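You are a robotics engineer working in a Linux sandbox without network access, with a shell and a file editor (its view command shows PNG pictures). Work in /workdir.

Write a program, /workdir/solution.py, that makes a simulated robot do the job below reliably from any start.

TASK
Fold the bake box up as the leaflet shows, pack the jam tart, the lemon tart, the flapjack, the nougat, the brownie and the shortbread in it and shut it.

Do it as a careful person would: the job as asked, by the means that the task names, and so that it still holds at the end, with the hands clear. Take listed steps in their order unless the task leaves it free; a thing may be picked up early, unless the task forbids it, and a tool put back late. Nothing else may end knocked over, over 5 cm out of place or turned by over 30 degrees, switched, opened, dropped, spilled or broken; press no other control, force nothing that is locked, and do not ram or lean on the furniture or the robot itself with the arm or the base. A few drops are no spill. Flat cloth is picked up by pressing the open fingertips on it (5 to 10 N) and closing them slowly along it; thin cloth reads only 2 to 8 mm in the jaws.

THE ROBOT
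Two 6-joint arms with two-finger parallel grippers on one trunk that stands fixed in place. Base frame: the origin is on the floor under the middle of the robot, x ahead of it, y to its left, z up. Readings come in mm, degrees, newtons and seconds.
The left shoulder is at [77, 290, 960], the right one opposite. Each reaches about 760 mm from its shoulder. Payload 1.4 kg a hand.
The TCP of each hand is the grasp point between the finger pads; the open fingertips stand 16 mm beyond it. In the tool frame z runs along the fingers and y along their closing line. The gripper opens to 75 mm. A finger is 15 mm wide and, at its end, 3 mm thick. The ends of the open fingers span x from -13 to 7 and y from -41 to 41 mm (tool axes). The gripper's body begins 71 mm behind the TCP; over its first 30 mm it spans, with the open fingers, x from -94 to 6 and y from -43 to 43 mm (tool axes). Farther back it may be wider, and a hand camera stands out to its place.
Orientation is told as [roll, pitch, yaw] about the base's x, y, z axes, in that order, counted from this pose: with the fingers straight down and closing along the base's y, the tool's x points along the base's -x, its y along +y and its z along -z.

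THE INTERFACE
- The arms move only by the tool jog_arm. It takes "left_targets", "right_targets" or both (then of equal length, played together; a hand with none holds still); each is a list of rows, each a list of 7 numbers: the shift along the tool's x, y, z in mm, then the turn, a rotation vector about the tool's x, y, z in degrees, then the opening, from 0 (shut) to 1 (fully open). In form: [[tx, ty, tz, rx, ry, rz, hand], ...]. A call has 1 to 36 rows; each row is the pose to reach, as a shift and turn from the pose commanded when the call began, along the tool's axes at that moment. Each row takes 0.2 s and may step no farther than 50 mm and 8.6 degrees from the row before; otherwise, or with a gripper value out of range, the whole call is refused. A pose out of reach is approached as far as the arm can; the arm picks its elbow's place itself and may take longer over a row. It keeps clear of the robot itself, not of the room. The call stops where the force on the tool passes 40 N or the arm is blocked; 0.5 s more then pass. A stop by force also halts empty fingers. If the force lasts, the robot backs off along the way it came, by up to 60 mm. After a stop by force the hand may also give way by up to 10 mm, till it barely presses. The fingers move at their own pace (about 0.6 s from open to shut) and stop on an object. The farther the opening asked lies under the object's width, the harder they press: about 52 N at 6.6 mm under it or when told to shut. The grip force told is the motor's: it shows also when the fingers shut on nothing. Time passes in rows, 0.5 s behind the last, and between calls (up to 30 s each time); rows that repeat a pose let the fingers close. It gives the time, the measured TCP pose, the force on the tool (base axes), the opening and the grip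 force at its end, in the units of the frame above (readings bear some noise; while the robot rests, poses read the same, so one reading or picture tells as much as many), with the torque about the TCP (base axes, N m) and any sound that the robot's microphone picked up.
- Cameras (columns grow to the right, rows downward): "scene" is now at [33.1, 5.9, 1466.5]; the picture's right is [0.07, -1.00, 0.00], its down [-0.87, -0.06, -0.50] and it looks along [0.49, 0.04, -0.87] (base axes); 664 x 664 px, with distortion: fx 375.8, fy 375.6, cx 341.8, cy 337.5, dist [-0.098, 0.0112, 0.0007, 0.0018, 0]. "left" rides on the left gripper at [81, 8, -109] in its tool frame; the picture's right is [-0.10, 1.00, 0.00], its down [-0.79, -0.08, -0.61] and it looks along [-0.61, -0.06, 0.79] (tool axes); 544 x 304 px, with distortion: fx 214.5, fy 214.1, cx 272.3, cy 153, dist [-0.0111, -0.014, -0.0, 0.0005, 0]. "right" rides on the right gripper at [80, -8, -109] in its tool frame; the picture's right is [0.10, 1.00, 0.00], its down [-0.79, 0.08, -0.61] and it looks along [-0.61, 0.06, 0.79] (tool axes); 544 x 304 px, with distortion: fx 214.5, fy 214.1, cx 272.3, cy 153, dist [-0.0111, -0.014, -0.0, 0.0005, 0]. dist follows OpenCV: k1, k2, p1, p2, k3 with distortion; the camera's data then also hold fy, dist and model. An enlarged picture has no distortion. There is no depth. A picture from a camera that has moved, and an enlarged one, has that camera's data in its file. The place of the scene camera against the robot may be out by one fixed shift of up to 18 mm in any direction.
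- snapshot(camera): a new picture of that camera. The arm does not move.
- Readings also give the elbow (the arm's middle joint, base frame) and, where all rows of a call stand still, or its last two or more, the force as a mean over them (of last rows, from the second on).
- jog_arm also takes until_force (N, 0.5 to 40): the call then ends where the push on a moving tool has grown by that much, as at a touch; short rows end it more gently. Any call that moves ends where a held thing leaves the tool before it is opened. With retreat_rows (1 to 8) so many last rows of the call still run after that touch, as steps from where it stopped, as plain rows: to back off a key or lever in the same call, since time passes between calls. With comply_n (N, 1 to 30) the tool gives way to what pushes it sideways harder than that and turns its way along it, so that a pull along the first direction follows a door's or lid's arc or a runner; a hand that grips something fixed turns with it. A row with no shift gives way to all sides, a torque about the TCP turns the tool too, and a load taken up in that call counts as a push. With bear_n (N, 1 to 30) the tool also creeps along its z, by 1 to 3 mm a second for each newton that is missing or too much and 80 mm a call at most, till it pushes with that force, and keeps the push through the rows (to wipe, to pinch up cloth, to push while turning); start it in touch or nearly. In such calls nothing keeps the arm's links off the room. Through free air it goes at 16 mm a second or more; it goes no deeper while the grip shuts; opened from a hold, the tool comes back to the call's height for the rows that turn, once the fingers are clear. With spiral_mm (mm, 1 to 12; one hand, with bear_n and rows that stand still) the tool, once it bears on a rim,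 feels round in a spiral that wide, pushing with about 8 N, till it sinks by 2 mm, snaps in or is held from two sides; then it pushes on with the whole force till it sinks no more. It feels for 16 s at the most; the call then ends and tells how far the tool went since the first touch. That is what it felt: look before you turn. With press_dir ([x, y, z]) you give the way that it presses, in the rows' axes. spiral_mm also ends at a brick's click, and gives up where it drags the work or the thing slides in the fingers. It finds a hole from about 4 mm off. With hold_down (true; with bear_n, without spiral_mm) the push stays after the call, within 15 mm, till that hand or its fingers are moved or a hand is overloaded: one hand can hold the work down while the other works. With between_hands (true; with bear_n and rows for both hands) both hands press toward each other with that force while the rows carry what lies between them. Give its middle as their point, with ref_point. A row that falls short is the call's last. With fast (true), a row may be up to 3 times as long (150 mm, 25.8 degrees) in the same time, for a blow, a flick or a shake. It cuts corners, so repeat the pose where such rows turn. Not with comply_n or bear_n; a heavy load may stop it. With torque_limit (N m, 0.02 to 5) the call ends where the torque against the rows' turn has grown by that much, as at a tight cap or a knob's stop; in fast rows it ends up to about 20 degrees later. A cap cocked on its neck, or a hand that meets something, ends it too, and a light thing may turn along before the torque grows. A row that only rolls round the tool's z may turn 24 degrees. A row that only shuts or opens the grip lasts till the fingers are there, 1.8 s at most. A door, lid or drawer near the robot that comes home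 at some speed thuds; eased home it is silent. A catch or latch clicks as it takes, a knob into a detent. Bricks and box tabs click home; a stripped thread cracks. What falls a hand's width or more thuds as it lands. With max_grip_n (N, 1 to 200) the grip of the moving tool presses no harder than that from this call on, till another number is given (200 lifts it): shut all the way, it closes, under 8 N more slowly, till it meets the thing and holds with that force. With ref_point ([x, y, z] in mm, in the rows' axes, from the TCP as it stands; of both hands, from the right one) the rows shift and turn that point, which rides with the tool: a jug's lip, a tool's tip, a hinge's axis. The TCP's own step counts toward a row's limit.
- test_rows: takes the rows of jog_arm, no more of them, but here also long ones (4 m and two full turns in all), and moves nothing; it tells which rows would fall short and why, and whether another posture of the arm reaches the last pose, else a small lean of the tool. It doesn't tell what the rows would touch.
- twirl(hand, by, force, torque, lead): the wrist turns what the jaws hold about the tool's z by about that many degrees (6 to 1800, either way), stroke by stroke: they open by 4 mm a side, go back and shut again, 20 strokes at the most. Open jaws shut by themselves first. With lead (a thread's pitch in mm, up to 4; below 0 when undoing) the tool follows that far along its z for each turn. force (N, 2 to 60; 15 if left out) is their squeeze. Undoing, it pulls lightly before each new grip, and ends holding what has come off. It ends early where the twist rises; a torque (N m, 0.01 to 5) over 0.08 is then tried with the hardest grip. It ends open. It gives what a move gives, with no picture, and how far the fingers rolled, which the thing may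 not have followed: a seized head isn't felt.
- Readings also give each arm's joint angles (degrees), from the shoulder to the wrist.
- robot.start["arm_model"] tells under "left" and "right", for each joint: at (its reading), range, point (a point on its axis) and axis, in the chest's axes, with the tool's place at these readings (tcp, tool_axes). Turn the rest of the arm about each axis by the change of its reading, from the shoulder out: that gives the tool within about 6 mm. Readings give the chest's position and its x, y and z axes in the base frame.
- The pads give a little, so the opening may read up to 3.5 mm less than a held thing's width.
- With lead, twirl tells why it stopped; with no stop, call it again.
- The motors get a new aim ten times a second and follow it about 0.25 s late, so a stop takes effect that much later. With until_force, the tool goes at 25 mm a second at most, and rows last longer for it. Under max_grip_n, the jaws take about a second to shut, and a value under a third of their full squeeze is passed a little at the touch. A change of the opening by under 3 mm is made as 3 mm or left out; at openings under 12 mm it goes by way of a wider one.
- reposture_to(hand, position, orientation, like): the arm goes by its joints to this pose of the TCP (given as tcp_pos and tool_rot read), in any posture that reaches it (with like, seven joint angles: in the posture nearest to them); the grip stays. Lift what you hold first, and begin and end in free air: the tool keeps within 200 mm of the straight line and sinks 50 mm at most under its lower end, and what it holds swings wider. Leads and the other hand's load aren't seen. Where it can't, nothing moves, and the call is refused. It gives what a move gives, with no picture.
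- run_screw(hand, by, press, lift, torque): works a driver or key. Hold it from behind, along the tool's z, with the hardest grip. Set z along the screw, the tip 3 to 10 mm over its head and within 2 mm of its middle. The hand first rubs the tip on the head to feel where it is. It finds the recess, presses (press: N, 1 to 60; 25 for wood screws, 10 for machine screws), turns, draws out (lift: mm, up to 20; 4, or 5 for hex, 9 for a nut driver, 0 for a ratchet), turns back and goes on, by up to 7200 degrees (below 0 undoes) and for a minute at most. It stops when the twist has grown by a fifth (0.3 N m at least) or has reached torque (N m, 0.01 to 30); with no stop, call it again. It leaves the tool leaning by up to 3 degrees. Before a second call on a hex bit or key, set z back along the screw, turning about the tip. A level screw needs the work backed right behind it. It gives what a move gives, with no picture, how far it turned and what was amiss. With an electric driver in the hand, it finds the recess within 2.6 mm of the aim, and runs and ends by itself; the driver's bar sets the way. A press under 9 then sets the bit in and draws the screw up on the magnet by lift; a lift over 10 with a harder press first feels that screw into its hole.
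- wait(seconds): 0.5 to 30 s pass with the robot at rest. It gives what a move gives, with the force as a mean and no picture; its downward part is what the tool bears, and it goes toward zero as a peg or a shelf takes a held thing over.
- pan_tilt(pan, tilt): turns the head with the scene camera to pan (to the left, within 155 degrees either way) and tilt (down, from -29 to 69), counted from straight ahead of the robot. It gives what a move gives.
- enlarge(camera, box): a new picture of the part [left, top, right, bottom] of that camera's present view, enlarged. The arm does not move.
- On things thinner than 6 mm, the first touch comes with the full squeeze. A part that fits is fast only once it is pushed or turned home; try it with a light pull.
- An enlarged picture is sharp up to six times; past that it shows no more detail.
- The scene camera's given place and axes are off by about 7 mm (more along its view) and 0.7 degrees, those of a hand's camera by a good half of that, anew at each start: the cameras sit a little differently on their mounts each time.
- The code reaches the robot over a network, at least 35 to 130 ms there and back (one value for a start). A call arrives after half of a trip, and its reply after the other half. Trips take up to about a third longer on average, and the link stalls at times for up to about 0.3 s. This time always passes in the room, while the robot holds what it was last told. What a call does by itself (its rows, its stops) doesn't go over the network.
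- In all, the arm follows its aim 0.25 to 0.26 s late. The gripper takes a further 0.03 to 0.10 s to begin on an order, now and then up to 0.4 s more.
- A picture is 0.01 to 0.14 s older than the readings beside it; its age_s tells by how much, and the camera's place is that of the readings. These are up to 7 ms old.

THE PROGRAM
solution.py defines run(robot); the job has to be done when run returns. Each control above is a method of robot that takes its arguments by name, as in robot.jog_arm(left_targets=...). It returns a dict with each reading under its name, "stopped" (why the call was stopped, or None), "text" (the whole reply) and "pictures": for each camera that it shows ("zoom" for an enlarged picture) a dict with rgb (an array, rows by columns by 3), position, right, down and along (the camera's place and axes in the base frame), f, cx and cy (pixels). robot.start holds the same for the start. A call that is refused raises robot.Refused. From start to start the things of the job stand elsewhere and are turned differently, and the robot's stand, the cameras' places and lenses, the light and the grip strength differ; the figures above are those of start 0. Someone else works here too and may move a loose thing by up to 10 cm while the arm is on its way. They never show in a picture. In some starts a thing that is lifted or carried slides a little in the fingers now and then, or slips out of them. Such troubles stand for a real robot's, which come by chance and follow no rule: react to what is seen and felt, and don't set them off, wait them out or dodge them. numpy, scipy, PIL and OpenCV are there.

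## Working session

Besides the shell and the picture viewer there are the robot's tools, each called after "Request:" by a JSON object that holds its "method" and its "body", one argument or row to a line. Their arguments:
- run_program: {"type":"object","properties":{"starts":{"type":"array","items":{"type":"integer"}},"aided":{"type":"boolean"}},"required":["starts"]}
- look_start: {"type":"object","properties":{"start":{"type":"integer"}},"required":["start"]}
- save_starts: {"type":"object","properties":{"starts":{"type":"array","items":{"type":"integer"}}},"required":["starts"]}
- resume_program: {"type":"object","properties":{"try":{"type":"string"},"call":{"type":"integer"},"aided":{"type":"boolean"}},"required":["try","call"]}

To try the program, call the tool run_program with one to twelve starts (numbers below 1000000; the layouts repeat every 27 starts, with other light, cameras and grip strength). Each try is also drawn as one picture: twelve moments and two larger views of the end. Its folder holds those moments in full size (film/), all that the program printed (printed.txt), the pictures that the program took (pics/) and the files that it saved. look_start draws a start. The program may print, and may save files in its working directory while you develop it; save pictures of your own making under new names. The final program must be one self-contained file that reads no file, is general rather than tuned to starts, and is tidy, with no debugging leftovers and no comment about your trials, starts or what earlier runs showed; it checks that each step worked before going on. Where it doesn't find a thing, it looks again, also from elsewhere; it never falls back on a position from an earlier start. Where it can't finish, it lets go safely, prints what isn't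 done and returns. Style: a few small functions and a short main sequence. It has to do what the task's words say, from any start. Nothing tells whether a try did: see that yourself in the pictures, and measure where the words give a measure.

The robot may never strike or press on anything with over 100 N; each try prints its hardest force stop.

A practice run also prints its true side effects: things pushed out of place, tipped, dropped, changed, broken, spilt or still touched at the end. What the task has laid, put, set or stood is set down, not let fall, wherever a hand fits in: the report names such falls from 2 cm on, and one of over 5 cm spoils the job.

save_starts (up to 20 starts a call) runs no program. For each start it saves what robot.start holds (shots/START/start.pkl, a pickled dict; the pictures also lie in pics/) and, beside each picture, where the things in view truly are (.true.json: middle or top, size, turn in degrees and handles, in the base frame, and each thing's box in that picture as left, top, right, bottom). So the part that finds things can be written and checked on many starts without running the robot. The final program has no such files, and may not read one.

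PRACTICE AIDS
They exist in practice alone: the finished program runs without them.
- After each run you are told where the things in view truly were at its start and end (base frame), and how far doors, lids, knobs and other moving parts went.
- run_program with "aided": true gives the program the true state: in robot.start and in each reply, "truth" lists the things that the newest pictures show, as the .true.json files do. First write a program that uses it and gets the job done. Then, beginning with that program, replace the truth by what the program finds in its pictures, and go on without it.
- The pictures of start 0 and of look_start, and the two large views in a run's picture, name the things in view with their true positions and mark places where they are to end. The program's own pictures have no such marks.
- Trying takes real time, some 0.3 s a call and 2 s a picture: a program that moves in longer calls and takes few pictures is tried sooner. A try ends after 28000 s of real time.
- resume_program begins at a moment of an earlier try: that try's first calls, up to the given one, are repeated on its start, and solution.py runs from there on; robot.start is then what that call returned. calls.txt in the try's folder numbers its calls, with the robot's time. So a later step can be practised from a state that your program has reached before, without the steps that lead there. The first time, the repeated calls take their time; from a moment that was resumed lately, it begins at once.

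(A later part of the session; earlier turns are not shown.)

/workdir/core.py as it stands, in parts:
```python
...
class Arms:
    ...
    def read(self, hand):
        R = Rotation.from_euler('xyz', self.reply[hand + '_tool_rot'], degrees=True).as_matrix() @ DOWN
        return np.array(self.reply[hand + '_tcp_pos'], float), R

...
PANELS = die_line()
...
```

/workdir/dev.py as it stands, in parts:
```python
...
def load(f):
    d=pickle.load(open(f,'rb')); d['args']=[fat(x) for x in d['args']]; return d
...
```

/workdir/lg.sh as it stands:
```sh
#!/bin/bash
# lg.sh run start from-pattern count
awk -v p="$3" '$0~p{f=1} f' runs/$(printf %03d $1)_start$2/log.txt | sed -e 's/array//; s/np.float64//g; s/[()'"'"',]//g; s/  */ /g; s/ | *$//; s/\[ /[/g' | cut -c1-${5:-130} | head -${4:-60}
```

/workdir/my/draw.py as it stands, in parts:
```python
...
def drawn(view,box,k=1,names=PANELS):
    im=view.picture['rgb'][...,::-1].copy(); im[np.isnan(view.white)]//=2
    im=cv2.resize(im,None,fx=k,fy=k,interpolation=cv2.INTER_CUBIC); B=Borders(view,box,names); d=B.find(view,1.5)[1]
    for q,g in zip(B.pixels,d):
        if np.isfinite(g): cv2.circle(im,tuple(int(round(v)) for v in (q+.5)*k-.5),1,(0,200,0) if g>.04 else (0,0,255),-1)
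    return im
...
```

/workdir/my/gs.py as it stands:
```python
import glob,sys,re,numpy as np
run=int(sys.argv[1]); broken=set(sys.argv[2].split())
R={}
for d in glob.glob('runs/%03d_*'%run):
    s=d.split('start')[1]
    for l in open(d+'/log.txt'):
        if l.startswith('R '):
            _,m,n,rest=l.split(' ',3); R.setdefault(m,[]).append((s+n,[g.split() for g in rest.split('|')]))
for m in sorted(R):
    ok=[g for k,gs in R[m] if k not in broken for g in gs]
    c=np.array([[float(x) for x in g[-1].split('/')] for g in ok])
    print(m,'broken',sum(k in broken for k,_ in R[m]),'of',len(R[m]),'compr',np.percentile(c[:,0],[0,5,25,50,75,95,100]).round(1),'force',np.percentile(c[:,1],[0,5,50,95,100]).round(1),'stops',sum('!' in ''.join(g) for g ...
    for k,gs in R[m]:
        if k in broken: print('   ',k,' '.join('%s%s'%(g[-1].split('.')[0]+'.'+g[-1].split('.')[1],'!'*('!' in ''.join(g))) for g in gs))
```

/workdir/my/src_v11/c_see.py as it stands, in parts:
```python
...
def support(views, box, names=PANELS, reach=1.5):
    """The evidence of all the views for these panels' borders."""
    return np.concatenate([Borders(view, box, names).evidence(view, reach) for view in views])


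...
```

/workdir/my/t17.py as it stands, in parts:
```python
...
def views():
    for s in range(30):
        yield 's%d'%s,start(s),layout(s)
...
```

Request:
{"method": "run_program", "body": {
  "starts": [145,86,164,175,151,139],
  "aided": true
}}

```text
start 145: the program ran to its end; ended at 885 s after 762 calls; force stops 0; side effects: bake brownie broken; picture: runs/083_start145/film.png
truly, at the start (base frame, mm): bake box middle [517.0, 205.0, 741.0], turned -11.0 degrees; jam tart middle [504.0, -238.0, 752.0], turned 111.0 degrees; bake box inside top [518.0, 207.0, 743.0], turned -11.0 degrees; lemon tart middle [482.0, -165.0, 752.0], turned 99.0 degrees; flapjack middle [432.0, -259.0, 753.0], turned 110.0 degrees; nougat middle [410.0, -187.0, 754.0], turned 103.0 degrees; brownie middle [360.0, -281.0, 754.0], turned 114.0 degrees; shortbread middle [338.0, -208.0, 752.0], turned 101.0 degrees; bake box left front ear middle [385.0, 126.0, 741.0], turned to -0.0 degrees (shut 90.0, open 0.0); baking tray middle [421.0, -223.0, 744.0], turned 106.0 degrees; bake box left side middle [404.0, 227.0, 741.0], turned to 0.0 degrees (shut 90.0, open 0.0); bake box inner wall middle [489.0, 54.0, 741.0], turned to 0.0 degrees (shut 90.0, open 0.0); bake box wall top middle [494.0, 80.0, 741.0], turned to -0.0 degrees (shut 90.0, open 0.0); bake box front wall middle [499.0, 107.0, 741.0], turned to -0.0 degrees (shut 90.0, open 0.0); bake box left back ear middle [423.0, 325.0, 741.0], turned to 0.0 degrees (shut 90.0, open 0.0); bake box right front ear middle [611.0, 84.0, 741.0], turned to -0.0 degrees (shut 90.0, open 0.0)
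truly, at the end (base frame, mm): bake box middle [517.0, 205.0, 741.0], turned -11.0 degrees; jam tart middle [503.0, -241.0, 752.0], turned 113.0 degrees; bake box inside top [518.0, 207.0, 743.0], turned -11.0 degrees; lemon tart middle [482.0, -167.0, 752.0], turned 98.0 degrees; flapjack middle [428.0, -260.0, 753.0], turned 109.0 degrees; nougat middle [415.0, -183.0, 754.0], turned 105.0 degrees; brownie middle [355.0, -284.0, 754.0], turned 115.0 degrees; shortbread middle [340.0, -206.0, 752.0], turned 104.0 degrees; baking tray middle [421.0, -223.0, 744.0], turned 106.0 degrees; bake box inner wall middle [489.0, 54.0, 741.0], turned to 0.0 degrees (shut 90.0, open 0.0); bake box wall top middle [494.0, 80.0, 741.0], turned to -0.0 degrees (shut 90.0, open 0.0); bake box left lid wing middle [451.0, 420.0, 741.0], turned to 0.0 degrees (shut 90.0, open 0.0); bake box left front ear middle [385.0, 126.0, 741.0], turned to -0.0 degrees (shut 90.0, open 0.0); bake box left back ear middle [423.0, 325.0, 741.0], turned to 0.0 degrees (shut 90.0, open 0.0); bake box front wall middle [499.0, 107.0, 741.0], turned to -0.0 degrees (shut 90.0, open 0.0); bake box left side middle [404.0, 227.0, 741.0], turned to 0.0 degrees (shut 90.0, open 0.0)
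truly, parts that move: bake box left front ear turns from 90 (shut) to 0 (open) degrees: -0 at the start, -0 to -0 on the way, -0 at the end; bake box left side turns from 90 (shut) to 0 (open) degrees: 0 at the start, 0 to 0 on the way, 0 at the end; bake box inner wall turns from 90 (shut) to 0 (open) degrees: 0 at the start, 0 to 0 on the way, 0 at the end; bake box wall top turns from 90 (shut) to 0 (open) degrees: -0 at the start, -0 to -0 on the way, -0 at the end; bake box front wall turns from 90 (shut) to 0 (open) degrees: -0 at the start, -0 to -0 on the way, -0 at the end; bake box left back ear turns from 90 (shut) to 0 (open) degrees: 0 at the start, 0 to 0 on the way, 0 at the end; bake box right front ear turns from 90 (shut) to 0 (open) degrees: -0 at the start, -0 to -0 on the way, -0 at the end; bake box left lid wing turns from 90 (shut) to 0 (open) degrees: 0 at the start, 0 to 0 on the way, 0 at the end

start 86: the program ran to its end; ended at 873 s after 762 calls; force stops 0; side effects: none; picture: runs/083_start86/film.png
truly, at the start (base frame, mm): bake box middle [499.0, 241.0, 741.0], turned -39.0 degrees; jam tart middle [486.0, -157.0, 752.0], turned -21.0 degrees; bake box inside top [500.0, 243.0, 743.0], turned -39.0 degrees; lemon tart middle [555.0, -190.0, 752.0], turned -33.0 degrees; flapjack middle [520.0, -89.0, 753.0], turned -22.0 degrees; nougat middle [588.0, -123.0, 754.0], turned -29.0 degrees; brownie middle [553.0, -22.0, 754.0], turned -18.0 degrees; shortbread middle [621.0, -56.0, 752.0], turned -31.0 degrees; bake box left front ear middle [345.0, 234.0, 741.0], turned to -0.0 degrees (shut 90.0, open 0.0); bake box inner wall middle [402.0, 122.0, 741.0], turned to 0.0 degrees (shut 90.0, open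 0.0); bake box wall top middle [419.0, 143.0, 741.0], turned to -0.0 degrees (shut 90.0, open 0.0); bake box front wall middle [436.0, 164.0, 741.0], turned to -0.0 degrees (shut 90.0, open 0.0); bake box left side middle [409.0, 314.0, 741.0], turned to 0.0 degrees (shut 90.0, open 0.0); bake box right front ear middle [524.0, 89.0, 741.0], turned to -0.0 degrees (shut 90.0, open 0.0); bake box right side middle [588.0, 169.0, 741.0], turned to 0.0 degrees (shut 90.0, open 0.0); bake box left back ear middle [472.0, 391.0, 741.0], turned to 0.0 degrees (shut 90.0, open 0.0)
truly, at the end (base frame, mm): bake box middle [499.0, 241.0, 741.0], turned -39.0 degrees; jam tart middle [481.0, -153.0, 752.0], turned -20.0 degrees; bake box inside top [500.0, 243.0, 743.0], turned -39.0 degrees; lemon tart middle [555.0, -190.0, 752.0], turned -35.0 degrees; flapjack middle [520.0, -87.0, 753.0], turned -19.0 degrees; nougat middle [591.0, -121.0, 754.0], turned -35.0 degrees; brownie middle [554.0, -19.0, 754.0], turned -20.0 degrees; shortbread middle [622.0, -51.0, 752.0], turned -29.0 degrees; baking tray middle [554.0, -106.0, 744.0], turned -26.0 degrees; bake box right front ear middle [524.0, 89.0, 741.0], turned to -0.0 degrees (shut 90.0, open 0.0); bake box right side middle [588.0, 169.0, 741.0], turned to 0.0 degrees (shut 90.0, open 0.0); bake box inner wall middle [402.0, 122.0, 741.0], turned to 0.0 degrees (shut 90.0, open 0.0); bake box wall top middle [419.0, 143.0, 741.0], turned to -0.0 degrees (shut 90.0, open 0.0); bake box front wall middle [436.0, 164.0, 741.0], turned to -0.0 degrees (shut 90.0, open 0.0); bake box right back ear middle [651.0, 246.0, 741.0], turned to 0.0 degrees (shut 90.0, open 0.0); bake box left side middle [409.0, 314.0, 741.0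], turned to 0.0 degrees (shut 90.0, open 0.0)
truly, parts that move: bake box left front ear turns from 90 (shut) to 0 (open) degrees: -0 at the start, -0 to -0 on the way, -0 at the end; bake box inner wall turns from 90 (shut) to 0 (open) degrees: 0 at the start, 0 to 0 on the way, 0 at the end; bake box wall top turns from 90 (shut) to 0 (open) degrees: -0 at the start, -0 to -0 on the way, -0 at the end; bake box front wall turns from 90 (shut) to 0 (open) degrees: -0 at the start, -0 to -0 on the way, -0 at the end; bake box left side turns from 90 (shut) to 0 (open) degrees: 0 at the start, 0 to 0 on the way, 0 at the end; bake box right front ear turns from 90 (shut) to 0 (open) degrees: -0 at the start, -0 to -0 on the way, -0 at the end; bake box right side turns from 90 (shut) to 0 (open) degrees: 0 at the start, 0 to 0 on the way, 0 at the end; bake box left back ear turns from 90 (shut) to 0 (open) degrees: 0 at the start, 0 to 0 on the way, 0 at the end

start 164: the program ran to its end; ended at 834 s after 762 calls; force stops 0; side effects: none; picture: runs/083_start164/film.png
truly, at the start (base frame, mm): bake box middle [393.0, 192.0, 741.0], turned 7.0 degrees; jam tart middle [399.0, -97.0, 752.0], turned -138.0 degrees; bake box inside top [392.0, 194.0, 743.0], turned 7.0 degrees; lemon tart middle [339.0, -143.0, 752.0], turned -150.0 degrees; flapjack middle [444.0, -157.0, 753.0], turned -139.0 degrees; nougat middle [384.0, -203.0, 754.0], turned -146.0 degrees; brownie middle [489.0, -217.0, 754.0], turned -135.0 degrees; shortbread middle [429.0, -263.0, 752.0], turned -148.0 degrees; bake box left front ear middle [291.0, 77.0, 741.0], turned to -0.0 degrees (shut 90.0, open 0.0); baking tray middle [414.0, -180.0, 744.0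], turned -143.0 degrees; bake box left side middle [278.0, 178.0, 741.0], turned to 0.0 degrees (shut 90.0, open 0.0); bake box front wall middle [405.0, 92.0, 741.0], turned to -0.0 degrees (shut 90.0, open 0.0); bake box wall top middle [408.0, 66.0, 741.0], turned to -0.0 degrees (shut 90.0, open 0.0); bake box inner wall middle [411.0, 40.0, 741.0], turned to 0.0 degrees (shut 90.0, open 0.0); bake box left back ear middle [267.0, 277.0, 741.0], turned to 0.0 degrees (shut 90.0, open 0.0); bake box back wall middle [381.0, 292.0, 741.0], turned to -0.0 degrees (shut 90.0, open 0.0)
truly, at the end (base frame, mm): bake box middle [393.0, 192.0, 741.0], turned 7.0 degrees; jam tart middle [400.0, -99.0, 752.0], turned -140.0 degrees; bake box inside top [392.0, 194.0, 743.0], turned 7.0 degrees; lemon tart middle [339.0, -143.0, 752.0], turned -150.0 degrees; flapjack middle [447.0, -158.0, 753.0], turned -137.0 degrees; nougat middle [386.0, -204.0, 754.0], turned -147.0 degrees; brownie middle [486.0, -222.0, 754.0], turned -137.0 degrees; shortbread middle [430.0, -263.0, 752.0], turned -147.0 degrees; baking tray middle [414.0, -180.0, 744.0], turned -143.0 degrees; bake box lid flap middle [358.0, 476.0, 741.0], turned to 0.0 degrees (shut 90.0, open 0.0); bake box left lid wing middle [265.0, 376.0, 741.0], turned to 0.0 degrees (shut 90.0, open 0.0); bake box lid middle [369.0, 386.0, 741.0], turned to 0.0 degrees (shut 90.0, open 0.0); bake box inner wall middle [411.0, 40.0, 741.0], turned to 0.0 degrees (shut 90.0, open 0.0); bake box wall top middle [408.0, 66.0, 741.0], turned to -0.0 degrees (shut 90.0, open 0.0); bake box left back ear middle [267.0, 277.0, 741.0], turned to 0.0 degrees (shut 90.0, open 0.0); bake box right lid wing middle [473.0, 401.0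, 741.0], turned to 0.0 degrees (shut 90.0, open 0.0)
truly, parts that move: bake box left front ear turns from 90 (shut) to 0 (open) degrees: -0 at the start, -0 to -0 on the way, -0 at the end; bake box left side turns from 90 (shut) to 0 (open) degrees: 0 at the start, 0 to 0 on the way, 0 at the end; bake box front wall turns from 90 (shut) to 0 (open) degrees: -0 at the start, -0 to -0 on the way, -0 at the end; bake box wall top turns from 90 (shut) to 0 (open) degrees: -0 at the start, -0 to -0 on the way, -0 at the end; bake box inner wall turns from 90 (shut) to 0 (open) degrees: 0 at the start, 0 to 0 on the way, 0 at the end; bake box left back ear turns from 90 (shut) to 0 (open) degrees: 0 at the start, 0 to 0 on the way, 0 at the end; bake box back wall turns from 90 (shut) to 0 (open) degrees: -0 at the start, -0 to -0 on the way, -0 at the end; bake box left lid wing turns from 90 (shut) to 0 (open) degrees: 0 at the start, 0 to 0 on the way, 0 at the end

start 175: the program ran to its end; ended at 850 s after 762 calls; force stops 0; side effects: bake lemon tart broken; picture: runs/083_start175/film.png
truly, at the start (base frame, mm): bake box middle [485.0, 149.0, 741.0], turned -37.0 degrees; jam tart middle [536.0, -289.0, 752.0], turned 41.0 degrees; bake box inside top [486.0, 151.0, 743.0], turned -37.0 degrees; lemon tart middle [597.0, -244.0, 752.0], turned 29.0 degrees; flapjack middle [491.0, -229.0, 753.0], turned 40.0 degrees; nougat middle [553.0, -183.0, 754.0], turned 33.0 degrees; brownie middle [447.0, -168.0, 754.0], turned 44.0 degrees; shortbread middle [508.0, -123.0, 752.0], turned 31.0 degrees; bake box left front ear middle [331.0, 137.0, 741.0], turned to -0.0 degrees (shut 90.0, open 0.0); bake box inner wall middle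 [392.0, 27.0, 741.0], turned to 0.0 degrees (shut 90.0, open 0.0); bake box wall top middle [408.0, 48.0, 741.0], turned to -0.0 degrees (shut 90.0, open 0.0); bake box front wall middle [424.0, 69.0, 741.0], turned to -0.0 degrees (shut 90.0, open 0.0); bake box left side middle [393.0, 219.0, 741.0], turned to 0.0 degrees (shut 90.0, open 0.0); bake box right front ear middle [514.0, -2.0, 741.0], turned to -0.0 degrees (shut 90.0, open 0.0); bake box right side middle [576.0, 80.0, 741.0], turned to 0.0 degrees (shut 90.0, open 0.0); bake box left back ear middle [454.0, 298.0, 741.0], turned to 0.0 degrees (shut 90.0, open 0.0)
truly, at the end (base frame, mm): bake box middle [485.0, 149.0, 741.0], turned -37.0 degrees; jam tart middle [535.0, -291.0, 752.0], turned 40.0 degrees; bake box inside top [486.0, 151.0, 743.0], turned -37.0 degrees; lemon tart middle [597.0, -246.0, 752.0], turned 30.0 degrees; flapjack middle [493.0, -230.0, 753.0], turned 40.0 degrees; nougat middle [555.0, -185.0, 754.0], turned 35.0 degrees; brownie middle [448.0, -169.0, 754.0], turned 45.0 degrees; shortbread middle [512.0, -126.0, 752.0], turned 35.0 degrees; baking tray middle [522.0, -206.0, 744.0], turned 36.0 degrees; bake box right front ear middle [514.0, -2.0, 741.0], turned to -0.0 degrees (shut 90.0, open 0.0); bake box inner wall middle [392.0, 27.0, 741.0], turned to 0.0 degrees (shut 90.0, open 0.0); bake box wall top middle [408.0, 48.0, 741.0], turned to -0.0 degrees (shut 90.0, open 0.0); bake box front wall middle [424.0, 69.0, 741.0], turned to -0.0 degrees (shut 90.0, open 0.0); bake box right side middle [576.0, 80.0, 741.0], turned to 0.0 degrees (shut 90.0, open 0.0); bake box right back ear middle [636.0, 159.0, 741.0], turned to 0.0 degrees (shut 90.0, open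 0.0); bake box left front ear middle [331.0, 137.0, 741.0], turned to -0.0 degrees (shut 90.0, open 0.0)
truly, parts that move: bake box left front ear turns from 90 (shut) to 0 (open) degrees: -0 at the start, -0 to -0 on the way, -0 at the end; bake box inner wall turns from 90 (shut) to 0 (open) degrees: 0 at the start, 0 to 0 on the way, 0 at the end; bake box wall top turns from 90 (shut) to 0 (open) degrees: -0 at the start, -0 to -0 on the way, -0 at the end; bake box front wall turns from 90 (shut) to 0 (open) degrees: -0 at the start, -0 to -0 on the way, -0 at the end; bake box left side turns from 90 (shut) to 0 (open) degrees: 0 at the start, 0 to 0 on the way, 0 at the end; bake box right front ear turns from 90 (shut) to 0 (open) degrees: -0 at the start, -0 to -0 on the way, -0 at the end; bake box right side turns from 90 (shut) to 0 (open) degrees: 0 at the start, 0 to 0 on the way, 0 at the end; bake box left back ear turns from 90 (shut) to 0 (open) degrees: 0 at the start, 0 to 0 on the way, 0 at the end

start 151: the program ran to its end; ended at 846 s after 762 calls; force stops 0; side effects: bake shortbread broken; picture: runs/083_start151/film.png
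truly, at the start (base frame, mm): bake box middle [517.0, 256.0, 741.0], turned -24.0 degrees; jam tart middle [507.0, -244.0, 752.0], turned -5.0 degrees; bake box inside top [518.0, 257.0, 743.0], turned -24.0 degrees; lemon tart middle [582.0, -257.0, 752.0], turned -17.0 degrees; flapjack middle [520.0, -170.0, 753.0], turned -6.0 degrees; nougat middle [595.0, -183.0, 754.0], turned -13.0 degrees; brownie middle [533.0, -96.0, 754.0], turned -2.0 degrees; shortbread middle [607.0, -109.0, 752.0], turned -15.0 degrees; bake box left front ear middle [370.0, 209.0, 741.0], turned to -0.0 degrees (shut 90.0, open 0.0); bake box inner wall middle [454.0, 115.0, 741.0], turned to 0.0 degrees (shut 90.0, open 0.0); bake box wall top middle [465.0, 140.0, 741.0], turned to -0.0 degrees (shut 90.0, open 0.0); bake box front wall middle [476.0, 164.0, 741.0], turned to -0.0 degrees (shut 90.0, open 0.0); bake box left side middle [412.0, 303.0, 741.0], turned to 0.0 degrees (shut 90.0, open 0.0); bake box right front ear middle [580.0, 115.0, 741.0], turned to -0.0 degrees (shut 90.0, open 0.0); bake box left back ear middle [453.0, 394.0, 741.0], turned to 0.0 degrees (shut 90.0, open 0.0); bake box right side middle [622.0, 208.0, 741.0], turned to 0.0 degrees (shut 90.0, open 0.0)
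truly, at the end (base frame, mm): bake box middle [517.0, 256.0, 741.0], turned -24.0 degrees; jam tart middle [509.0, -245.0, 752.0], turned -4.0 degrees; bake box inside top [518.0, 257.0, 743.0], turned -24.0 degrees; lemon tart middle [581.0, -260.0, 752.0], turned -17.0 degrees; flapjack middle [522.0, -167.0, 753.0], turned -7.0 degrees; nougat middle [598.0, -180.0, 754.0], turned -12.0 degrees; brownie middle [528.0, -95.0, 754.0], turned -2.0 degrees; shortbread middle [587.0, -125.0, 752.0], turned -12.0 degrees; baking tray middle [557.0, -176.0, 744.0], turned -10.0 degrees; bake box right front ear middle [580.0, 115.0, 741.0], turned to -0.0 degrees (shut 90.0, open 0.0); bake box inner wall middle [454.0, 115.0, 741.0], turned to 0.0 degrees (shut 90.0, open 0.0); bake box wall top middle [465.0, 140.0, 741.0], turned to -0.0 degrees (shut 90.0, open 0.0); bake box front wall middle [476.0, 164.0, 741.0], turned to -0.0 degrees (shut 90.0, open 0.0); bake box left back ear middle [453.0, 394.0, 741.0], turned to 0.0 degrees (shut 90.0, open 0.0); bake box right side middle [622.0, 208.0, 741.0], turned to 0.0 degrees (shut 90.0, open 0.0); bake box left side middle [412.0, 303.0, 741.0], turned to 0.0 degrees (shut 90.0, open 0.0)
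truly, parts that move: bake box left front ear turns from 90 (shut) to 0 (open) degrees: -0 at the start, -0 to -0 on the way, -0 at the end; bake box inner wall turns from 90 (shut) to 0 (open) degrees: 0 at the start, 0 to 0 on the way, 0 at the end; bake box wall top turns from 90 (shut) to 0 (open) degrees: -0 at the start, -0 to -0 on the way, -0 at the end; bake box front wall turns from 90 (shut) to 0 (open) degrees: -0 at the start, -0 to -0 on the way, -0 at the end; bake box left side turns from 90 (shut) to 0 (open) degrees: 0 at the start, 0 to 0 on the way, 0 at the end; bake box right front ear turns from 90 (shut) to 0 (open) degrees: -0 at the start, -0 to -0 on the way, -0 at the end; bake box left back ear turns from 90 (shut) to 0 (open) degrees: 0 at the start, 0 to 0 on the way, 0 at the end; bake box right side turns from 90 (shut) to 0 (open) degrees: 0 at the start, 0 to 0 on the way, 0 at the end

start 139: the program ran to its end; ended at 834 s after 762 calls; force stops 0; side effects: none; picture: runs/083_start139/film.png
truly, at the start (base frame, mm): bake box middle [462.0, 114.0, 741.0], turned -40.0 degrees; jam tart middle [435.0, -348.0, 752.0], turned 24.0 degrees; bake box inside top [463.0, 115.0, 743.0], turned -40.0 degrees; lemon tart middle [506.0, -323.0, 752.0], turned 12.0 degrees; flapjack middle [410.0, -277.0, 753.0], turned 23.0 degrees; nougat middle [482.0, -252.0, 754.0], turned 16.0 degrees; brownie middle [385.0, -206.0, 754.0], turned 27.0 degrees; shortbread middle [457.0, -181.0, 752.0], turned 14.0 degrees; bake box inner wall middle [364.0, -4.0, 741.0], turned to 0.0 degrees (shut 90.0, open 0.0); bake box wall top middle [381.0, 16.0, 741.0], turned to -0.0 degrees (shut 90.0, open 0.0); bake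 box left front ear middle [308.0, 109.0, 741.0], turned to -0.0 degrees (shut 90.0, open 0.0); bake box front wall middle [398.0, 37.0, 741.0], turned to -0.0 degrees (shut 90.0, open 0.0); bake box right front ear middle [485.0, -38.0, 741.0], turned to -0.0 degrees (shut 90.0, open 0.0); bake box left side middle [373.0, 188.0, 741.0], turned to 0.0 degrees (shut 90.0, open 0.0); baking tray middle [446.0, -264.0, 744.0], turned 19.0 degrees; bake box right side middle [550.0, 40.0, 741.0], turned to 0.0 degrees (shut 90.0, open 0.0)
truly, at the end (base frame, mm): bake box middle [462.0, 114.0, 741.0], turned -40.0 degrees; jam tart middle [437.0, -346.0, 752.0], turned 25.0 degrees; bake box inside top [463.0, 115.0, 743.0], turned -40.0 degrees; lemon tart middle [507.0, -323.0, 752.0], turned 12.0 degrees; flapjack middle [412.0, -278.0, 753.0], turned 23.0 degrees; nougat middle [484.0, -255.0, 754.0], turned 18.0 degrees; brownie middle [383.0, -209.0, 754.0], turned 29.0 degrees; shortbread middle [461.0, -186.0, 752.0], turned 13.0 degrees; baking tray middle [446.0, -264.0, 744.0], turned 19.0 degrees; bake box right front ear middle [485.0, -38.0, 741.0], turned to -0.0 degrees (shut 90.0, open 0.0); bake box inner wall middle [364.0, -4.0, 741.0], turned to 0.0 degrees (shut 90.0, open 0.0); bake box wall top middle [381.0, 16.0, 741.0], turned to -0.0 degrees (shut 90.0, open 0.0); bake box front wall middle [398.0, 37.0, 741.0], turned to -0.0 degrees (shut 90.0, open 0.0); bake box right side middle [550.0, 40.0, 741.0], turned to 0.0 degrees (shut 90.0, open 0.0); bake box left front ear middle [308.0, 109.0, 741.0], turned to -0.0 degrees (shut 90.0, open 0.0); bake box right back ear middle [614.0, 117.0, 741.0], turned to 0.0 degrees (shut 90.0,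 open 0.0)
truly, parts that move: bake box inner wall turns from 90 (shut) to 0 (open) degrees: 0 at the start, 0 to 0 on the way, 0 at the end; bake box wall top turns from 90 (shut) to 0 (open) degrees: -0 at the start, -0 to -0 on the way, -0 at the end; bake box left front ear turns from 90 (shut) to 0 (open) degrees: -0 at the start, -0 to -0 on the way, -0 at the end; bake box front wall turns from 90 (shut) to 0 (open) degrees: -0 at the start, -0 to -0 on the way, -0 at the end; bake box right front ear turns from 90 (shut) to 0 (open) degrees: -0 at the start, -0 to -0 on the way, -0 at the end; bake box left side turns from 90 (shut) to 0 (open) degrees: 0 at the start, 0 to 0 on the way, 0 at the end; bake box right side turns from 90 (shut) to 0 (open) degrees: 0 at the start, 0 to 0 on the way, 0 at the end; bake box left back ear turns from 90 (shut) to 0 (open) degrees: 0 at the start, 0 to 0 on the way, 0 at the end
```

```bash
cd /workdir; python3 my/gs.py 83 "145br 175le 151sh" | cut -c1-220; for m in g k i h; do for d in runs/083_*; do grep "^R $m" $d/log.txt | python3 -c "
import sys
for l in sys.stdin:
    _,m,n,rest=l.split(' ',3); o=[]
    for g in rest.split('|'):
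        v=[[float(y) for y in x.strip('!').split('/')] for x in g.split()]
        c0,c1=v[1][0],v[3][0]
        o.append(('%.0f>'%c0 if abs(c1-c0)>1.3 else '')+'%.0f'%c1)
    print(m,'${d##*start}'+n,*o)
"; done; done
```

```text
b broken 0 of 6 compr [ 1.1  1.4  1.9  2.4  4.1  6.  10.4] force [0.2 0.4 1.2 3.  8.2] stops 0
g broken 0 of 6 compr [0.9 1.3 1.7 2.2 3.5 5.7 6.4] force [0.1 0.5 1.3 3.7 4.3] stops 0
h broken 0 of 6 compr [-2.1 -1.4  1.5  2.   3.2  6.6 36. ] force [ 0.   0.7  1.9  5.1 42.8] stops 11
i broken 1 of 6 compr [0.8 1.2 2.1 2.8 4.6 6.6 8.3] force [ 0.2  0.6  1.7  3.9 21. ] stops 0
    151sh 2.4/2 2.2/0 1.0/0 8.8/7 5.6/1 6.4/1 10.4/4 7.0/0 6.8/1 8.4/2 7.2/0 8.6/3 7.4/0 7.2/1 8.6/2 8.2/2 9.4/3 8.2/2 6.8/0 8.4/2 8.2/2 7.0/1
j broken 1 of 6 compr [0.5 1.2 2.  2.6 3.1 4.8 4.8] force [ 0.   0.   1.   2.8 14.2] stops 0
    145br 2.9/1 2.6/1 3.0/1 1.7/0 2.6/1 2.2/0 3.0/1 1.7/0 1.7/0 1.5/0 3.4/0 2.4/0 4.7/1 4.5/0 2.6/0 2.4/0 4.3/0 4.7/1 2.7/0 3.6/0 2.6/0 2.6/0
k broken 1 of 6 compr [0.6 1.3 2.  2.2 3.7 5.4 6.9] force [0.4 0.5 1.2 4.1 5.5] stops 0
    175le 2.8/1 2.4/1 1.2/0 2.4/0 2.8/1 4.4/2 2.4/1 5.2/4 2.4/0 2.0/1 4.4/2 2.4/1 2.0/0 5.6/0 5.6/0 7.2/1 6.8/2 8.4/3 4.8/0 5.6/0 5.6/0 4.8/0
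g 139fl 2 2 2 2 6 4 2 2 2 2 6 2 2 1 2 6 4 2 2 5 1 1
g 145ja 3 6 5 3 2 1 2 2 4 2 1 2 2 2 2 2 1 2 4 4 2 1
g 151fl 3 2 2 2 3 4 2 2 2 2 2 2 2 4 5 5 4 6 5 6 5 4
g 164fl 4 2 2 2 2 4 3 2 2 5 2 2 2 4 3 2 2 2 2 2 2 4
g 175ja 2 3 2 2 3 6 2 2 2 2 6 4 2 6 2 6 3 2 5 3 2 5
g 86br 4 1 1 2 2 2 3 1 1 2 1 2 2 1 2 1 2 2 2 2 2 1
k 139no 3 2 1 7 6 4 2 2 4 2 5 3 5 6 2 2 4 2 5 2 2 4
k 145le 3 2 2 2 4 2 2 2 6 2 2 6 2 3 2 6 3 2 2 3 2 2
k 151no 4 2 2 2 2 2 2 2 4 2 2 2 2 2 2 5 5 2 2 2 2 5
k 164no 4 5 2 3 2 4 2 2 4 2 4 2 2 2 2 2 1 2 2 4 2 4
k 175le 3 2 1 2 3 4 2 5 2 2 4 2 2 6 6 6>7 7 8 5 6 6 5
k 86sh 4 2 3>5 3 2 1 2 2 5 2 1 4 1 2 3 3 1 1 1 2 2 2
i 139sh 5 2 6 4 3>4 4 2 5 4 2 4 3 2 5 2 1>6 3 2 6 3 5>7 2>4
i 145no 4 1 5 2 1 6 2 5 1>5 2 5 3 2 5 3 2 5 2 2 5 2 5
i 151sh 2 2 1 5>9 6 6 10 7 7 8 7 9 7 7 9 8 9 8 7 8 8 7
i 164sh 4 2 1 4 1 5 2 4 3>5 2 2 2 2 1 2 3>4 4 2 4 4 2 2
i 175no 1 2 4 2 2 3 2 2 3 2 1 4 2 4 2 4 1 2 4 5 2 1
i 86le 3 2 4 2 2 3 3 4 3 2 2>6 3 3>8 7 5 4 7 5 8 7 5 8
h 139br 2 3 1 2 2 1 3 2 0 2 2 3 2 2 2 2 2 2 2 6 2 1
h 145fl 0 -1 -2 -1 -2 -2 1 -2 -2 -1 -2 1 0 -2 0 -0 36 36 36 -1>30 36 36
h 151br 5 2 4 3 3 2 3 2 2 2 2 2 2 4 5 2 1 3 4 3 3 2
h 164br 4 2 1 2 2 2 2 2 1 2 1 5 2 1 2 2 1 2 1 3 2 1
h 175fl 2 2 2 2 2 4 2 3 4 2 4 2 2 4 3 2 4 2 2 2 1 1
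h 86ja 4 5 2 3 3 7 3 2 5 7 3 2 2>6 6 2 2>6 4 2 5 3 3 5
```

```bash
cd /workdir; grep "^R k" runs/083_start175/log.txt | tr '|' '\n' | sed -n 12,15p; echo; grep "^R j" runs/083_start145/log.txt | tr '|' '\n' | sed -n 3,12p; echo; grep "^R h" runs/083_start145/log.txt | tr '|' '\n' | sed -n 1,4p; python3 - <<'E'
import glob,re,numpy as np
n=0;miss=[]
for d in glob.glob('runs/079_*')+glob.glob('runs/081_*'):
    for part in open(d+'/log.txt').read().split('== ')[1:]:
        if part.startswith('pack') and ' put ' in part:
            name=part[7:9]; after=part.split(' put ')[-1]
            if 'food' in after:
                n+=1
                if name+'[' not in after: miss.append((d[5:],name,re.search(r'food\d+',after)[0]))
print(n,miss)
A=[]
for d in glob.glob('runs/083_*'):
    for l in open(d+'/log.txt'):
        if l.startswith('R ') and l[2] in 'bgkhi':
            for g in l.split(' ',3)[3].split('|'):
                v=[[float(y) for y in x.strip('!').split('/')] for x in g.split()]; A.append([l[2]=='i',*v[0],*v[1]])
A=np.array(A)
for k in (0,1):
    B=A[A[:,0]==k]; print(np.percentile(B[:,1:],[1,10,50,90,99],axis=0).round(1))
E
cat src/c_seefood.py | sed -n 30,80p
```

```text
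 -0.4/0.0/1.1 2.4/1.2/1.0 2.4/0.6/0.7 2.4/1.4 
 -0.8/0.0/1.0 2.0/0.5/0.9 2.0/0.9/0.8 2.0/0.6 
 -2.0/0.0/1.0 6.0/9.8/1.4 5.6/0.9/1.3 5.6/0.8 
 -0.4/0.1/0.9 5.6/1.0/1.2 5.6/0.6/0.7 5.6/0.5 

 -1.3/0.1/1.0 3.3/0.4/1.6 3.0/1.3 3.0/1.7 
 -1.1/0.1/1.0 1.7/0.8/1.0 1.7/1.2 1.7/0.9 
 -1.2/0.1/1.0 2.6/1.3/1.0 2.6/1.6 2.6/1.6 
 -1.3/0.0/1.0 2.3/0.6/1.8 2.3/0.7 2.2/0.9 
 -0.6/0.2/1.0 3.0/1.2/1.1 3.0/1.5 3.0/1.3 
 -1.1/0.1/1.0 1.7/1.1/1.0 1.7/1.2 1.7/0.8 
 -2.2/0.1/1.0 1.7/0.6/1.0 1.7/0.6 1.7/0.9 
 -1.3/0.1/1.0 1.5/0.4/1.0 1.5/1.1 1.5/0.6 
 -1.5/0.0/1.0 3.4/0.1/1.5 3.4/0.0 3.4/0.1 
 -0.6/0.1/1.0 2.4/0.0/1.1 2.4/0.1 2.4/0.1 

R h fl 0.4/4.7/1.1! 0.4/5.0/0.8 0.4/4.9/1.0 0.4/5.3 
 -1.1/3.2/1.1! -1.1/3.1/0.8 -1.1/2.9/1.0 -1.1/2.9 
 -1.7/2.3/1.1! -1.7/2.4/0.8 -1.7/2.8/1.0 -1.7/2.8 
 -1.1/3.1/1.1 -1.1/2.6/0.8 -1.1/3.5/1.0 -1.1/3.2 
130 [('079_start147', 'fl', 'food55'), ('079_start136', 'fl', 'food57'), ('079_start136', 'br', 'food63'), ('079_start142', 'fl', 'food61'), ('079_start141', 'no', 'food60'), ('079_start153', 'no', 'food55'), ('079_start139', 'fl', 'food54')]
[[-2.4  0.   0.7 -1.6  0.2  0.8]
 [-2.   0.   0.8  1.3  0.6  0.9]
 [-1.2  0.1  1.   2.2  1.3  1. ]
 [-0.4  0.2  1.   4.8  4.1  1.3]
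 [ 0.   3.2  1.2  7.8 12.5  1.8]]
[[-9.   0.   0.7  0.9  0.5  1.1]
 [-8.6  0.   0.8  1.5  0.7  1.2]
 [-7.5  0.   1.   3.   1.4  1.4]
 [-6.   0.1  1.3  7.2  5.3  1.9]
 [-5.6  0.2  1.4  9.  10.   2.2]]
        own = np.log(np.clip(np.add(FOOD[name].colour, shine), 0, 255) + 40) @ tones
        offs.append(np.linalg.norm((shades @ tones - own) / ([1, 0.13, 1.1] + np.abs(own) * [0, 1.1, 1.1]), axis=-1))
    return np.min(offs, 0)


def find_food(view, allowed, before, known):
    """The spots of the pastries in sight, beside the known ones: each is a lone patch with its colour and outline, most likely where it was before."""
    view, grid, fits, spots = balanced(view), level_grid((450, 0, TRAY + 18), 450, 3), [], dict(known)
    shades = view.colours(grid)
    smooth = cv2.blur(shades, (5, 5)) + 0 * view.sample(view.project(grid))[..., None]
    steps = [np.roll(smooth, np.rint(11 * polar(X, Y, angle)[:2]).astype(int), (0, 1)) for angle in range(0, 360, 15)] - smooth
    apart = np.nan_to_num(np.sort(np.sum(steps * unit(np.nansum(steps, 0) + 1e-6), -1), 0)[[3, 13]].min(0), nan=-1)
    for name in sorted(FOOD.keys() - known):
        scores = np.minimum(2 * apart, 0.35 + 0.1 * apart) - cv2.blur(unlikeness(shades, name), (7, 7)) - 9 * (allowed(grid[..., :2]) < 0)
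        for _ in range(4):
            near = grid.reshape(-1, 3)[scores.argmax()]
            scores[np.linalg.norm(grid - near, axis=2) < 30] = -9
            score, spot = fit_pastry(view, name, near, 12)
            fits.append((score + np.interp(np.linalg.norm((spot - before[name])[:2]), [10, 30, 120, 160], [0.1, 0, 0, -0.1]) if name in before else score, spot, name))
    for score, spot, name in sorted(fits, key=lambda fit: -fit[0]):
        if score > 0 and name not in spots and all(np.linalg.norm((spot - taken)[:2]) > 28 for taken in spots.values()):
            spots[name] = spot
    return spots


def fit_pastry(view, name, near, span):
    """The spot (x, y, z of its foot, yaw) at which a pastry's outline fits the view best, after a score that is above 0 if it is there."""
    length, width, height = FOOD[name][:3]
    foot, round_ = np.array([*near[:2], TRAY]), 'tart' in name
    corners = np.array([width / 2 * polar(X, Y, angle) for angle in range(0, 360, 45)] if round_
                       else list(itertools.product((-length / 2, length / 2), (-width / 2, width / 2), [0])))
    shifts, fits = level_grid(0, span, 1.5).reshape(-1, 1, 3), []
    unlike = unlikeness(view.colours(level_grid(foot + height * UP, 8, 4).reshape(-1, 3) + shifts), name).mean(1)
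    far = 0.006 * np.maximum(0, np.linalg.norm(shifts[:, 0], axis=1) - 15)
    for yaw in range(0, 1 if round_ else 180, 5):
        low = foot + corners @ turn(UP, yaw).T
        high = view.eye + (low + height * UP - view.eye) * (view.eye[2] - TRAY) / (view.eye[2] - TRAY - height)
        outline = np.vstack([low, high])[ConvexHull(np.vstack([low, high])[:, :2]).vertices]
        runs = np.repeat(np.roll(outline, -1, 0) - outline, 5, 0)
        points = np.repeat(outline, 5, 0) + runs * np.tile(np.arange(0.1, 1, 0.2), len(outline))[:, None] + shifts
        inner, outer = (view.colours(points + k * unit(np.cross(runs, UP))) for k in (-2, 2))
        scores = np.average(np.sqrt(np.minimum(np.linalg.norm(inner - outer, axis=2), 0.8)), 1, np.linalg.norm(runs, axis=1)) - 0.3 * unlike - far
        fits.append((scores.max() - unlike[scores.argmax()] - 0.25, *(foot + shifts[scores.argmax(), 0]), yaw))
    return max(fits)[0], np.array(max(fits)[1:])
```

```bash
cd /workdir; python3 - <<'E'
import glob,re,numpy as np
A=[]
for d in glob.glob('runs/083_*'):
    for l in open(d+'/log.txt'):
        if l.startswith('R ') and l[2] in 'bgkh' and d.split('start')[1]+l[4:6] not in('175le','145fl'):
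            for i,g in enumerate(l.split(' ',3)[3].split('|')):
                v=[[float(y) for y in x.strip('!').split('/')] for x in g.split()]; A.append([i,.5+1.5*((i*.37)%1),*v[0],*v[1],l[4:6] in('ja','le')])
A=np.array(A)
for t in (0,1):
  for lo,hi in ((-2.6,-1.7),(-1.7,-1.2),(-1.2,-.7),(-.7,1)):
    B=A[(A[:,2]>lo)&(A[:,2]<=hi)&(A[:,8]==t)]; d=B[:,5]-B[:,2]
    print(t,lo,hi,len(B),'double %.2f'%(d>5).mean(),np.percentile(B[:,5],[0,10,50,90,100]).round(1),np.histogram(d,[0,2.5,3.3,4,5,6,7,8,12])[0])
E
./lg.sh 81 165 '== pack' 22 170; ./lg.sh 81 185 'pack..+flapjack' 26 150
```

```text
0 -2.6 -1.7 69 double 0.55 [0.6 1.1 3.8 5.2 5.8] [ 0 10 16  5  1 28  9  0]
0 -1.7 -1.2 101 double 0.16 [0.9 1.2 1.7 4.4 6.2] [ 0 59 23  2  6  7  4  0]
0 -1.2 -0.7 100 double 0.12 [1.5 1.7 2.  4.5 8. ] [ 1 67 19  1  9  1  1  1]
0 -0.7 1 59 double 0.17 [2.  2.1 2.5 5.3 6. ] [ 1 30 14  3  5  6  0  0]
1 -2.6 -1.7 33 double 0.67 [1.6 1.8 3.8 4.6 5.6] [ 0  0  9  2 14  7  1  0]
1 -1.7 -1.2 62 double 0.24 [1.2 1.4 2.4 5.6 6.6] [ 0 28 12  7  2  6  7  0]
1 -1.2 -0.7 32 double 0.03 [1.8 2.  2.2 3.1 6.2] [ 0 24  7  0  0  0  1  0]
1 -0.7 1 27 double 0.04 [2.2 2.2 2.6 3.6 6.2] [ 0 19  6  1  0  1  0  0]
1511 #666 04:35 == pack jam tart
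1511 #667 food49 no[1 1 4] sh[1 0 1] fl[1 1 2] le[2 0 0] ja[4 -1 0] br[1 0 0]
1511 #667 picks [21 left 20 right]
1511 #667 plan 14 -> 21 [80. -20. 0.] left right side 1 0
1527 #671 slid | [387 181 -14 1] g 2.6 f 15
1536 #677 s50 0.89 [0 0 -1]
1536 #677 plan 21 left 0 15 None
1545 #680 food51 ja[-3 -8 0]
1548 #683 felt 7.4
1554 #689 took jam tart - - 4.4 | g 37.6 f 4
 TEXT stopped in row 14 left hand: the held thing left the tool; the commanded pose is now the measured one
1558 #690 STOP stopped in row 14 left hand: the held thing left the tool; the commanded pose is now the | g 37.6 f 3
1558 #690 TROUBLE the left arm was stopped: stopped in row 14 left hand: the held thing left the tool; the commanded pose is now the measured one
1567 #699 s52 0.88 [0 0 -1]
1567 #699 04:36 == pack jam tart
1567 #700 food53 no[1 1 4] fl[0 1 -3] sh[1 1 1] le[2 0 0] br[1 0 0]
1567 #701 food54 no[1 1 4] sh[1 1 1] fl[1 1 2] le[2 0 0] br[1 0 0]
1567 #702 food55 sh[-1 0 -4] fl[0 0 -3] no[-2 1 -6] br[-1 0 0] le[-2 8 0]
1567 #703 food56 br[-1 -1 0] fl[-2 -5 87] sh[-1 -2 -4] no[-1 -1 -1] le[-7 -6 0]
1567 #703 TROUBLE the jam tart is not to be seen
1575 #709 s57 0.89 [0 0 -1]
1575 #709 04:36 == pack jam tart
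1691 #726 04:38 == pack flapjack
1691 #727 food61 no[4 4 1] sh[5 4 3] fl[4 4 -1] br[2 4 -90]
1691 #727 picks [17 right]
1691 #727 plan 10 -> 15 [40. 60. 0.] left left side -1 0
1698 #729 check62 0.35
1698 #729 TROUBLE the box is not where it was
1707 #736 s63 0.83 [0 0 0]
1707 #736 04:38 == pack flapjack
1707 #737 food64 no[4 4 1] sh[5 4 3] fl[4 4 -1] br[2 4 -90]
1707 #737 picks [17 right]
1707 #737 plan 10 -> 15 [40. 60. 0.] left left side -1 0
1714 #739 check65 0.34
1714 #739 TROUBLE the box is not where it was
1723 #746 s66 0.82 [0 0 0]
1723 #746 04:39 == pack flapjack
1723 #747 food67 no[4 4 1] sh[5 4 3] fl[4 4 -1] br[2 4 -90]
1723 #747 picks [17 right]
1723 #747 plan 10 -> 15 [40. 60. 0.] left left side -1 0
1730 #749 check68 0.39
1730 #749 TROUBLE the box is not where it was
1739 #756 s69 0.83 [0 0 0]
1739 #756 04:39 == pack flapjack
1739 #757 food70 no[4 4 1] sh[5 4 3] fl[4 4 -1] br[2 4 -90]
1739 #757 picks [17 right]
1739 #757 plan 10 -> 15 [40. 60. 0.] left left side -1 0
1746 #759 check71 0.32
```

```bash
cd /workdir; cat my/draw.py; grep -n "def agreement" -A22 src/c_see.py; grep -n "def enlarged" -B22 -A22 src/c_view.py
```

```text
import sys; sys.path.insert(0,'/workdir')
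from core import *
np.set_printoptions(precision=1, suppress=True, linewidth=200)
def drawn(view,box,k=1,names=PANELS):
    im=view.picture['rgb'][...,::-1].copy(); im[np.isnan(view.white)]//=2
    im=cv2.resize(im,None,fx=k,fy=k,interpolation=cv2.INTER_CUBIC); B=Borders(view,box,names); d=B.find(view,1.5)[1]
    for q,g in zip(B.pixels,d):
        if np.isfinite(g): cv2.circle(im,tuple(int(round(v)) for v in (q+.5)*k-.5),1,(0,200,0) if g>.04 else (0,0,255),-1)
    return im
def sheet(ims,c,f='/workdir/my/v.jpg'):
    ims=ims+[ims[0]*0]*(-len(ims)%c); cv2.imwrite(f,np.vstack([np.hstack(ims[i:i+c]) for i in range(0,len(ims),c)]),[cv2.IMWRITE_JPEG_QUALITY,90])
180:def agreement(views, box, names=PANELS, reach=1.5):
181-    """The share of the borders in sight that the views confirm; near a half when hardly any are in sight."""
182-    evidence = support(views, box, names, reach)
183-    return 0.5 + 0.5 * evidence.sum() / (np.abs(evidence).sum() + 8)
184-
185-
186-def likely_angles(views, box, names):
187-    """The box with those angles of a chain of creases that fit the views, best first."""
188-    ranges = [np.arange(-45.0 if name in EARS else 0, 110, 3.3 * len(names)) for name in names]
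189-    angles = np.array(list(itertools.product(*ranges)))
190-    options = [box.but(dict(zip(names, row))) for row in angles]
191-    scores = np.array([support(views, option, family(names[0]), 2.5 * len(names)).sum() for option in options])
192-    for _ in range(2 * len(names)):
193-        yield options[scores.argmax()]
194-        scores[np.abs(angles - angles[scores.argmax()]).max(1) < 12] = -np.inf
195-
196-
197-def refine(views, box, slack, loose=(), names=PANELS, reaches=(6, 6, 4, 2.5, 1.5)):
198-    """Fits the loose creases and, within their slack, the box's place and each camera's pose to the borders in the views."""
199-    def state(x):
200-        poses, turns = x[3:len(slack)].reshape(-1, 2, 3), x[len(slack):]
201-        return ([view.moved(shift, spun(spin), pivot) for view, (shift, spin) in zip(views, poses)],
202-                box.but({name: box.angles[name] + by for name, by in zip(loose, turns)}, box.place + x[:3]))
18-
19-class Cameras:
20-    """Takes pictures. It knows how far each camera sits off its given place, and how to trim that while the arms are parked."""
21-
22-    def __init__(self, arms):
23-        self.arms, self.robot, self.parked = arms, arms.robot, {}
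24-        self.mounts, self.trims = ({camera: np.zeros(6) for camera in CAMERAS} for _ in range(2))
25-
26-    def placed(self, camera, picture):
27-        """The view in a picture, without what the arms hide."""
28-        view = View(picture)
29-        if camera in HANDS:
30-            (p, R), pose = self.arms.read(camera), self.arms.pose(camera)
31-            view.in_tool = view.moved(-p, R.T, p)
32-            view.eye, view.axes = (getattr(mounted(view.in_tool, self.mounts[camera]).moved(pose.p, pose.R), key) for key in ('eye', 'axes'))
33-        view.blank_out(sum((arm_parts(hand, self.arms.pose(hand))[:3 if hand == camera else None] for hand in HANDS), BOARD))
34-        return view
35-
36-    def whole(self, camera):
37-        self.arms.wait(0.5)
38-        return self.placed(camera, self.robot.snapshot(camera=camera)['pictures'][camera])
39-
40:    def enlarged(self, camera, points):
41-        """The view of these points from the head or a parked hand."""
42-        pixels, size = self.parked[camera].project(points), np.array(self.parked[camera].white.shape[::-1])
43-        corner = np.clip(pixels.min(0) - 5, 0, size - 60)
44-        frame = np.r_[corner, np.clip(pixels.max(0) + 5, corner + 50, size - 1)].astype(int).tolist()
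45-        return mounted(self.placed(camera, self.robot.enlarge(camera=camera, box=frame)['pictures']['zoom']), self.trims[camera])
46-
47-    def watch(self, box, cameras=CAMERAS):
48-        """Enlarged views of the box."""
49-        self.arms.wait(0.5)
50-        points = np.vstack([box.footprint() + 30 * way for way in (X, -X, Y, -Y, UP)])
51-        return [self.enlarged(camera, points) for camera in cameras]
52-
53-    def align(self, blank):
54-        """Trims the parked cameras until they show the blank at its true place."""
55-        for camera in CAMERAS:
56-            self.parked[camera], self.trims[camera] = self.whole(camera), np.zeros(6)
57-            view, = self.watch(blank, [camera])
58-            (seen,), there = match_camera(view, blank)
59-            keep('align', [view], blank, [seen], there, ())
60-            if agreement([seen], there) < 0.7:
61-                raise Trouble('the blank has been moved')
62-            seen = seen.along_with(there, blank)
```

```bash
cd /workdir/my; cat > ck.py <<'E'
from draw import *
import dev,glob
ims=[]
for f in sorted(glob.glob('../runs/07[69]_*/*_check.pkl')+glob.glob('../runs/081_*/*_check.pkl')):
    d=dev.load(f); views,box,a=d['args']; e=support(views,box,PANELS,5)
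    off=np.linalg.norm(box.place[:2]-d['true'][:2])
    if a<.55 or off>12: print(f[8:-10],'%.2f'%a,'n %.0f'%np.abs(e).sum(),'off %.0f'%off)
d=dev.load('../runs/081_start185/062_check.pkl'); views,box,a=d['args']
cv2.imwrite('v.jpg',drawn(views[0],box))
E
python3 ck.py; sed -n 120,180p ../src/c_see.py
```

```text
076_start107/044 0.36 n 291 off 77
076_start107/049 0.12 n 293 off 91
081_start185/062 0.35 n 28 off 8
081_start185/065 0.34 n 28 off 8
081_start185/068 0.39 n 24 off 8
081_start185/071 0.32 n 26 off 8
        crowd = np.maximum(0, 1 - cdist(self.pixels, self.pixels) / lengths[:, None]) * (self.normals @ self.normals.T > 0.7)
        self.weights = lengths / 6 / crowd.sum(1)

    def slopes(self, view, box, pivot, creases):
        """By how many pixels the borders move with the box's place, the camera's pose and the creases' angles."""
        def about(axis, point):
            return np.radians(np.cross(axis, self.points - point))
        still = 0 * self.points
        moves = [still + X, still + Y, about(UP, box.at(0, 0))] + [still - a for a in np.eye(3)] + [about(-a, pivot) for a in np.eye(3)]
        for name in creases:
            middle, out, inward = box.crease(name)
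            moves.append(about(np.cross(out, inward), middle) * on_panels(family(name))[self.index, None])
        return np.sum((view.project(self.points + moves) - self.pixels) * self.normals, -1).T

    def find(self, view, reach):
        """How far off the clearest drop in whiteness or shade lies, in pixels, and how clear it is; nan where hidden."""
        steps = np.arange(-reach - 1.5, reach + 1.6, 0.5)
        pixels, steps = self.pixels[:, None] + steps[:, None] * self.normals[:, None], steps[2:-2]
        profiles = np.array([view.sample(pixels) * self.plain[:, None], view.sample(pixels, 'shade') * self.steep[:, None]])
        drops = (profiles[..., :-4] - profiles[..., 4:]).max(0)
        best = np.nan_to_num(drops * np.exp(-0.5 * (steps / (reach + 1)) ** 2))[:, 1:-1].argmax(1) + 1
        a, b, c = (drops[np.arange(len(best)), best + k] for k in (-1, 0, 1))
        return steps[best] + 0.25 * np.clip((a - c) / np.minimum(a - 2 * b + c, -1e-6), -2, 2), b + 0 * drops.sum(1)

    def evidence(self, view, reach=1.5):
        """For each border point in sight, its share of the picture's edges: counted against it where the picture shows none."""
        drops = self.find(view, reach)[1]
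        return (self.weights * np.clip(drops / 0.04 - 1, np.where(EDGE_CUT[self.index] & self.plain, -1, -0.2), 1))[np.isfinite(drops)]


def edge_maps(view, radius):
    """For eight directions, how clearly the whiteness drops that way within the radius of each pixel."""
    slopes, disc = np.gradient(gaussian_filter(view.white, 0.8)), cv2.getStructuringElement(cv2.MORPH_ELLIPSE, (2 * radius + 1,) * 2)
    drops = [-2.5 * (np.cos(a) * slopes[1] + np.sin(a) * slopes[0]) - 1.5 * np.hypot(*slopes) for a in np.arange(8) * np.pi / 4]
    maps = [cv2.blur(cv2.dilate(np.clip(np.nan_to_num(drop) / 0.025 - 0.3, 0, 1).astype('f4'), disc), (radius | 1,) * 2) for drop in drops]
    return np.pad(np.where(np.isnan(view.white), 0.4, maps), ((0, 0), (1, 1), (1, 1)), constant_values=0.4)


def likely_places(view, box, span, turn_span, names):
    """The box at the places near its own that fit the view, best first."""
    borders, step, middle = Borders(view, box, names), np.clip(span / 9, 3, 12), box.at(0, 0)
    maps = edge_maps(view, int(0.8 * step * view.picture['f'] / np.linalg.norm(middle - view.eye)) + 1)
    shifts, scores, places = level_grid(0, span, step).reshape(-1, 3), [], []
    for yaw in np.arange(-turn_span, turn_span + 0.1, step / 2.5):
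        pixels = view.project((borders.points - middle) @ turn(UP, yaw).T + middle + shifts[:, None])
        column, row = np.moveaxis(np.clip(pixels + 1.5, 0, np.array(maps.shape[:0:-1]) - 1).astype(int), -1, 0)
        way = np.round((np.degrees(np.arctan2(*borders.normals.T[::-1])) - yaw) / 45).astype(int) % 8
        scores += list(maps[way, row, column].sum(1) - 2 * np.linalg.norm(shifts, axis=1) / span)
        places += list(box.place + shifts + yaw * UP)
    scores, places = np.array(scores), np.array(places)
    for _ in range(4):
        yield box.but(place=places[scores.argmax()])
        scores[np.linalg.norm((places - places[scores.argmax()]) * [1, 1, 2], axis=1) < 3.5 * step] = -np.inf


def support(views, box, names=PANELS, reach=1.5):
    """The evidence of all the views for these panels' borders."""
    return np.concatenate([Borders(view, box, names).evidence(view, reach) for view in views])


def agreement(views, box, names=PANELS, reach=1.5):
```

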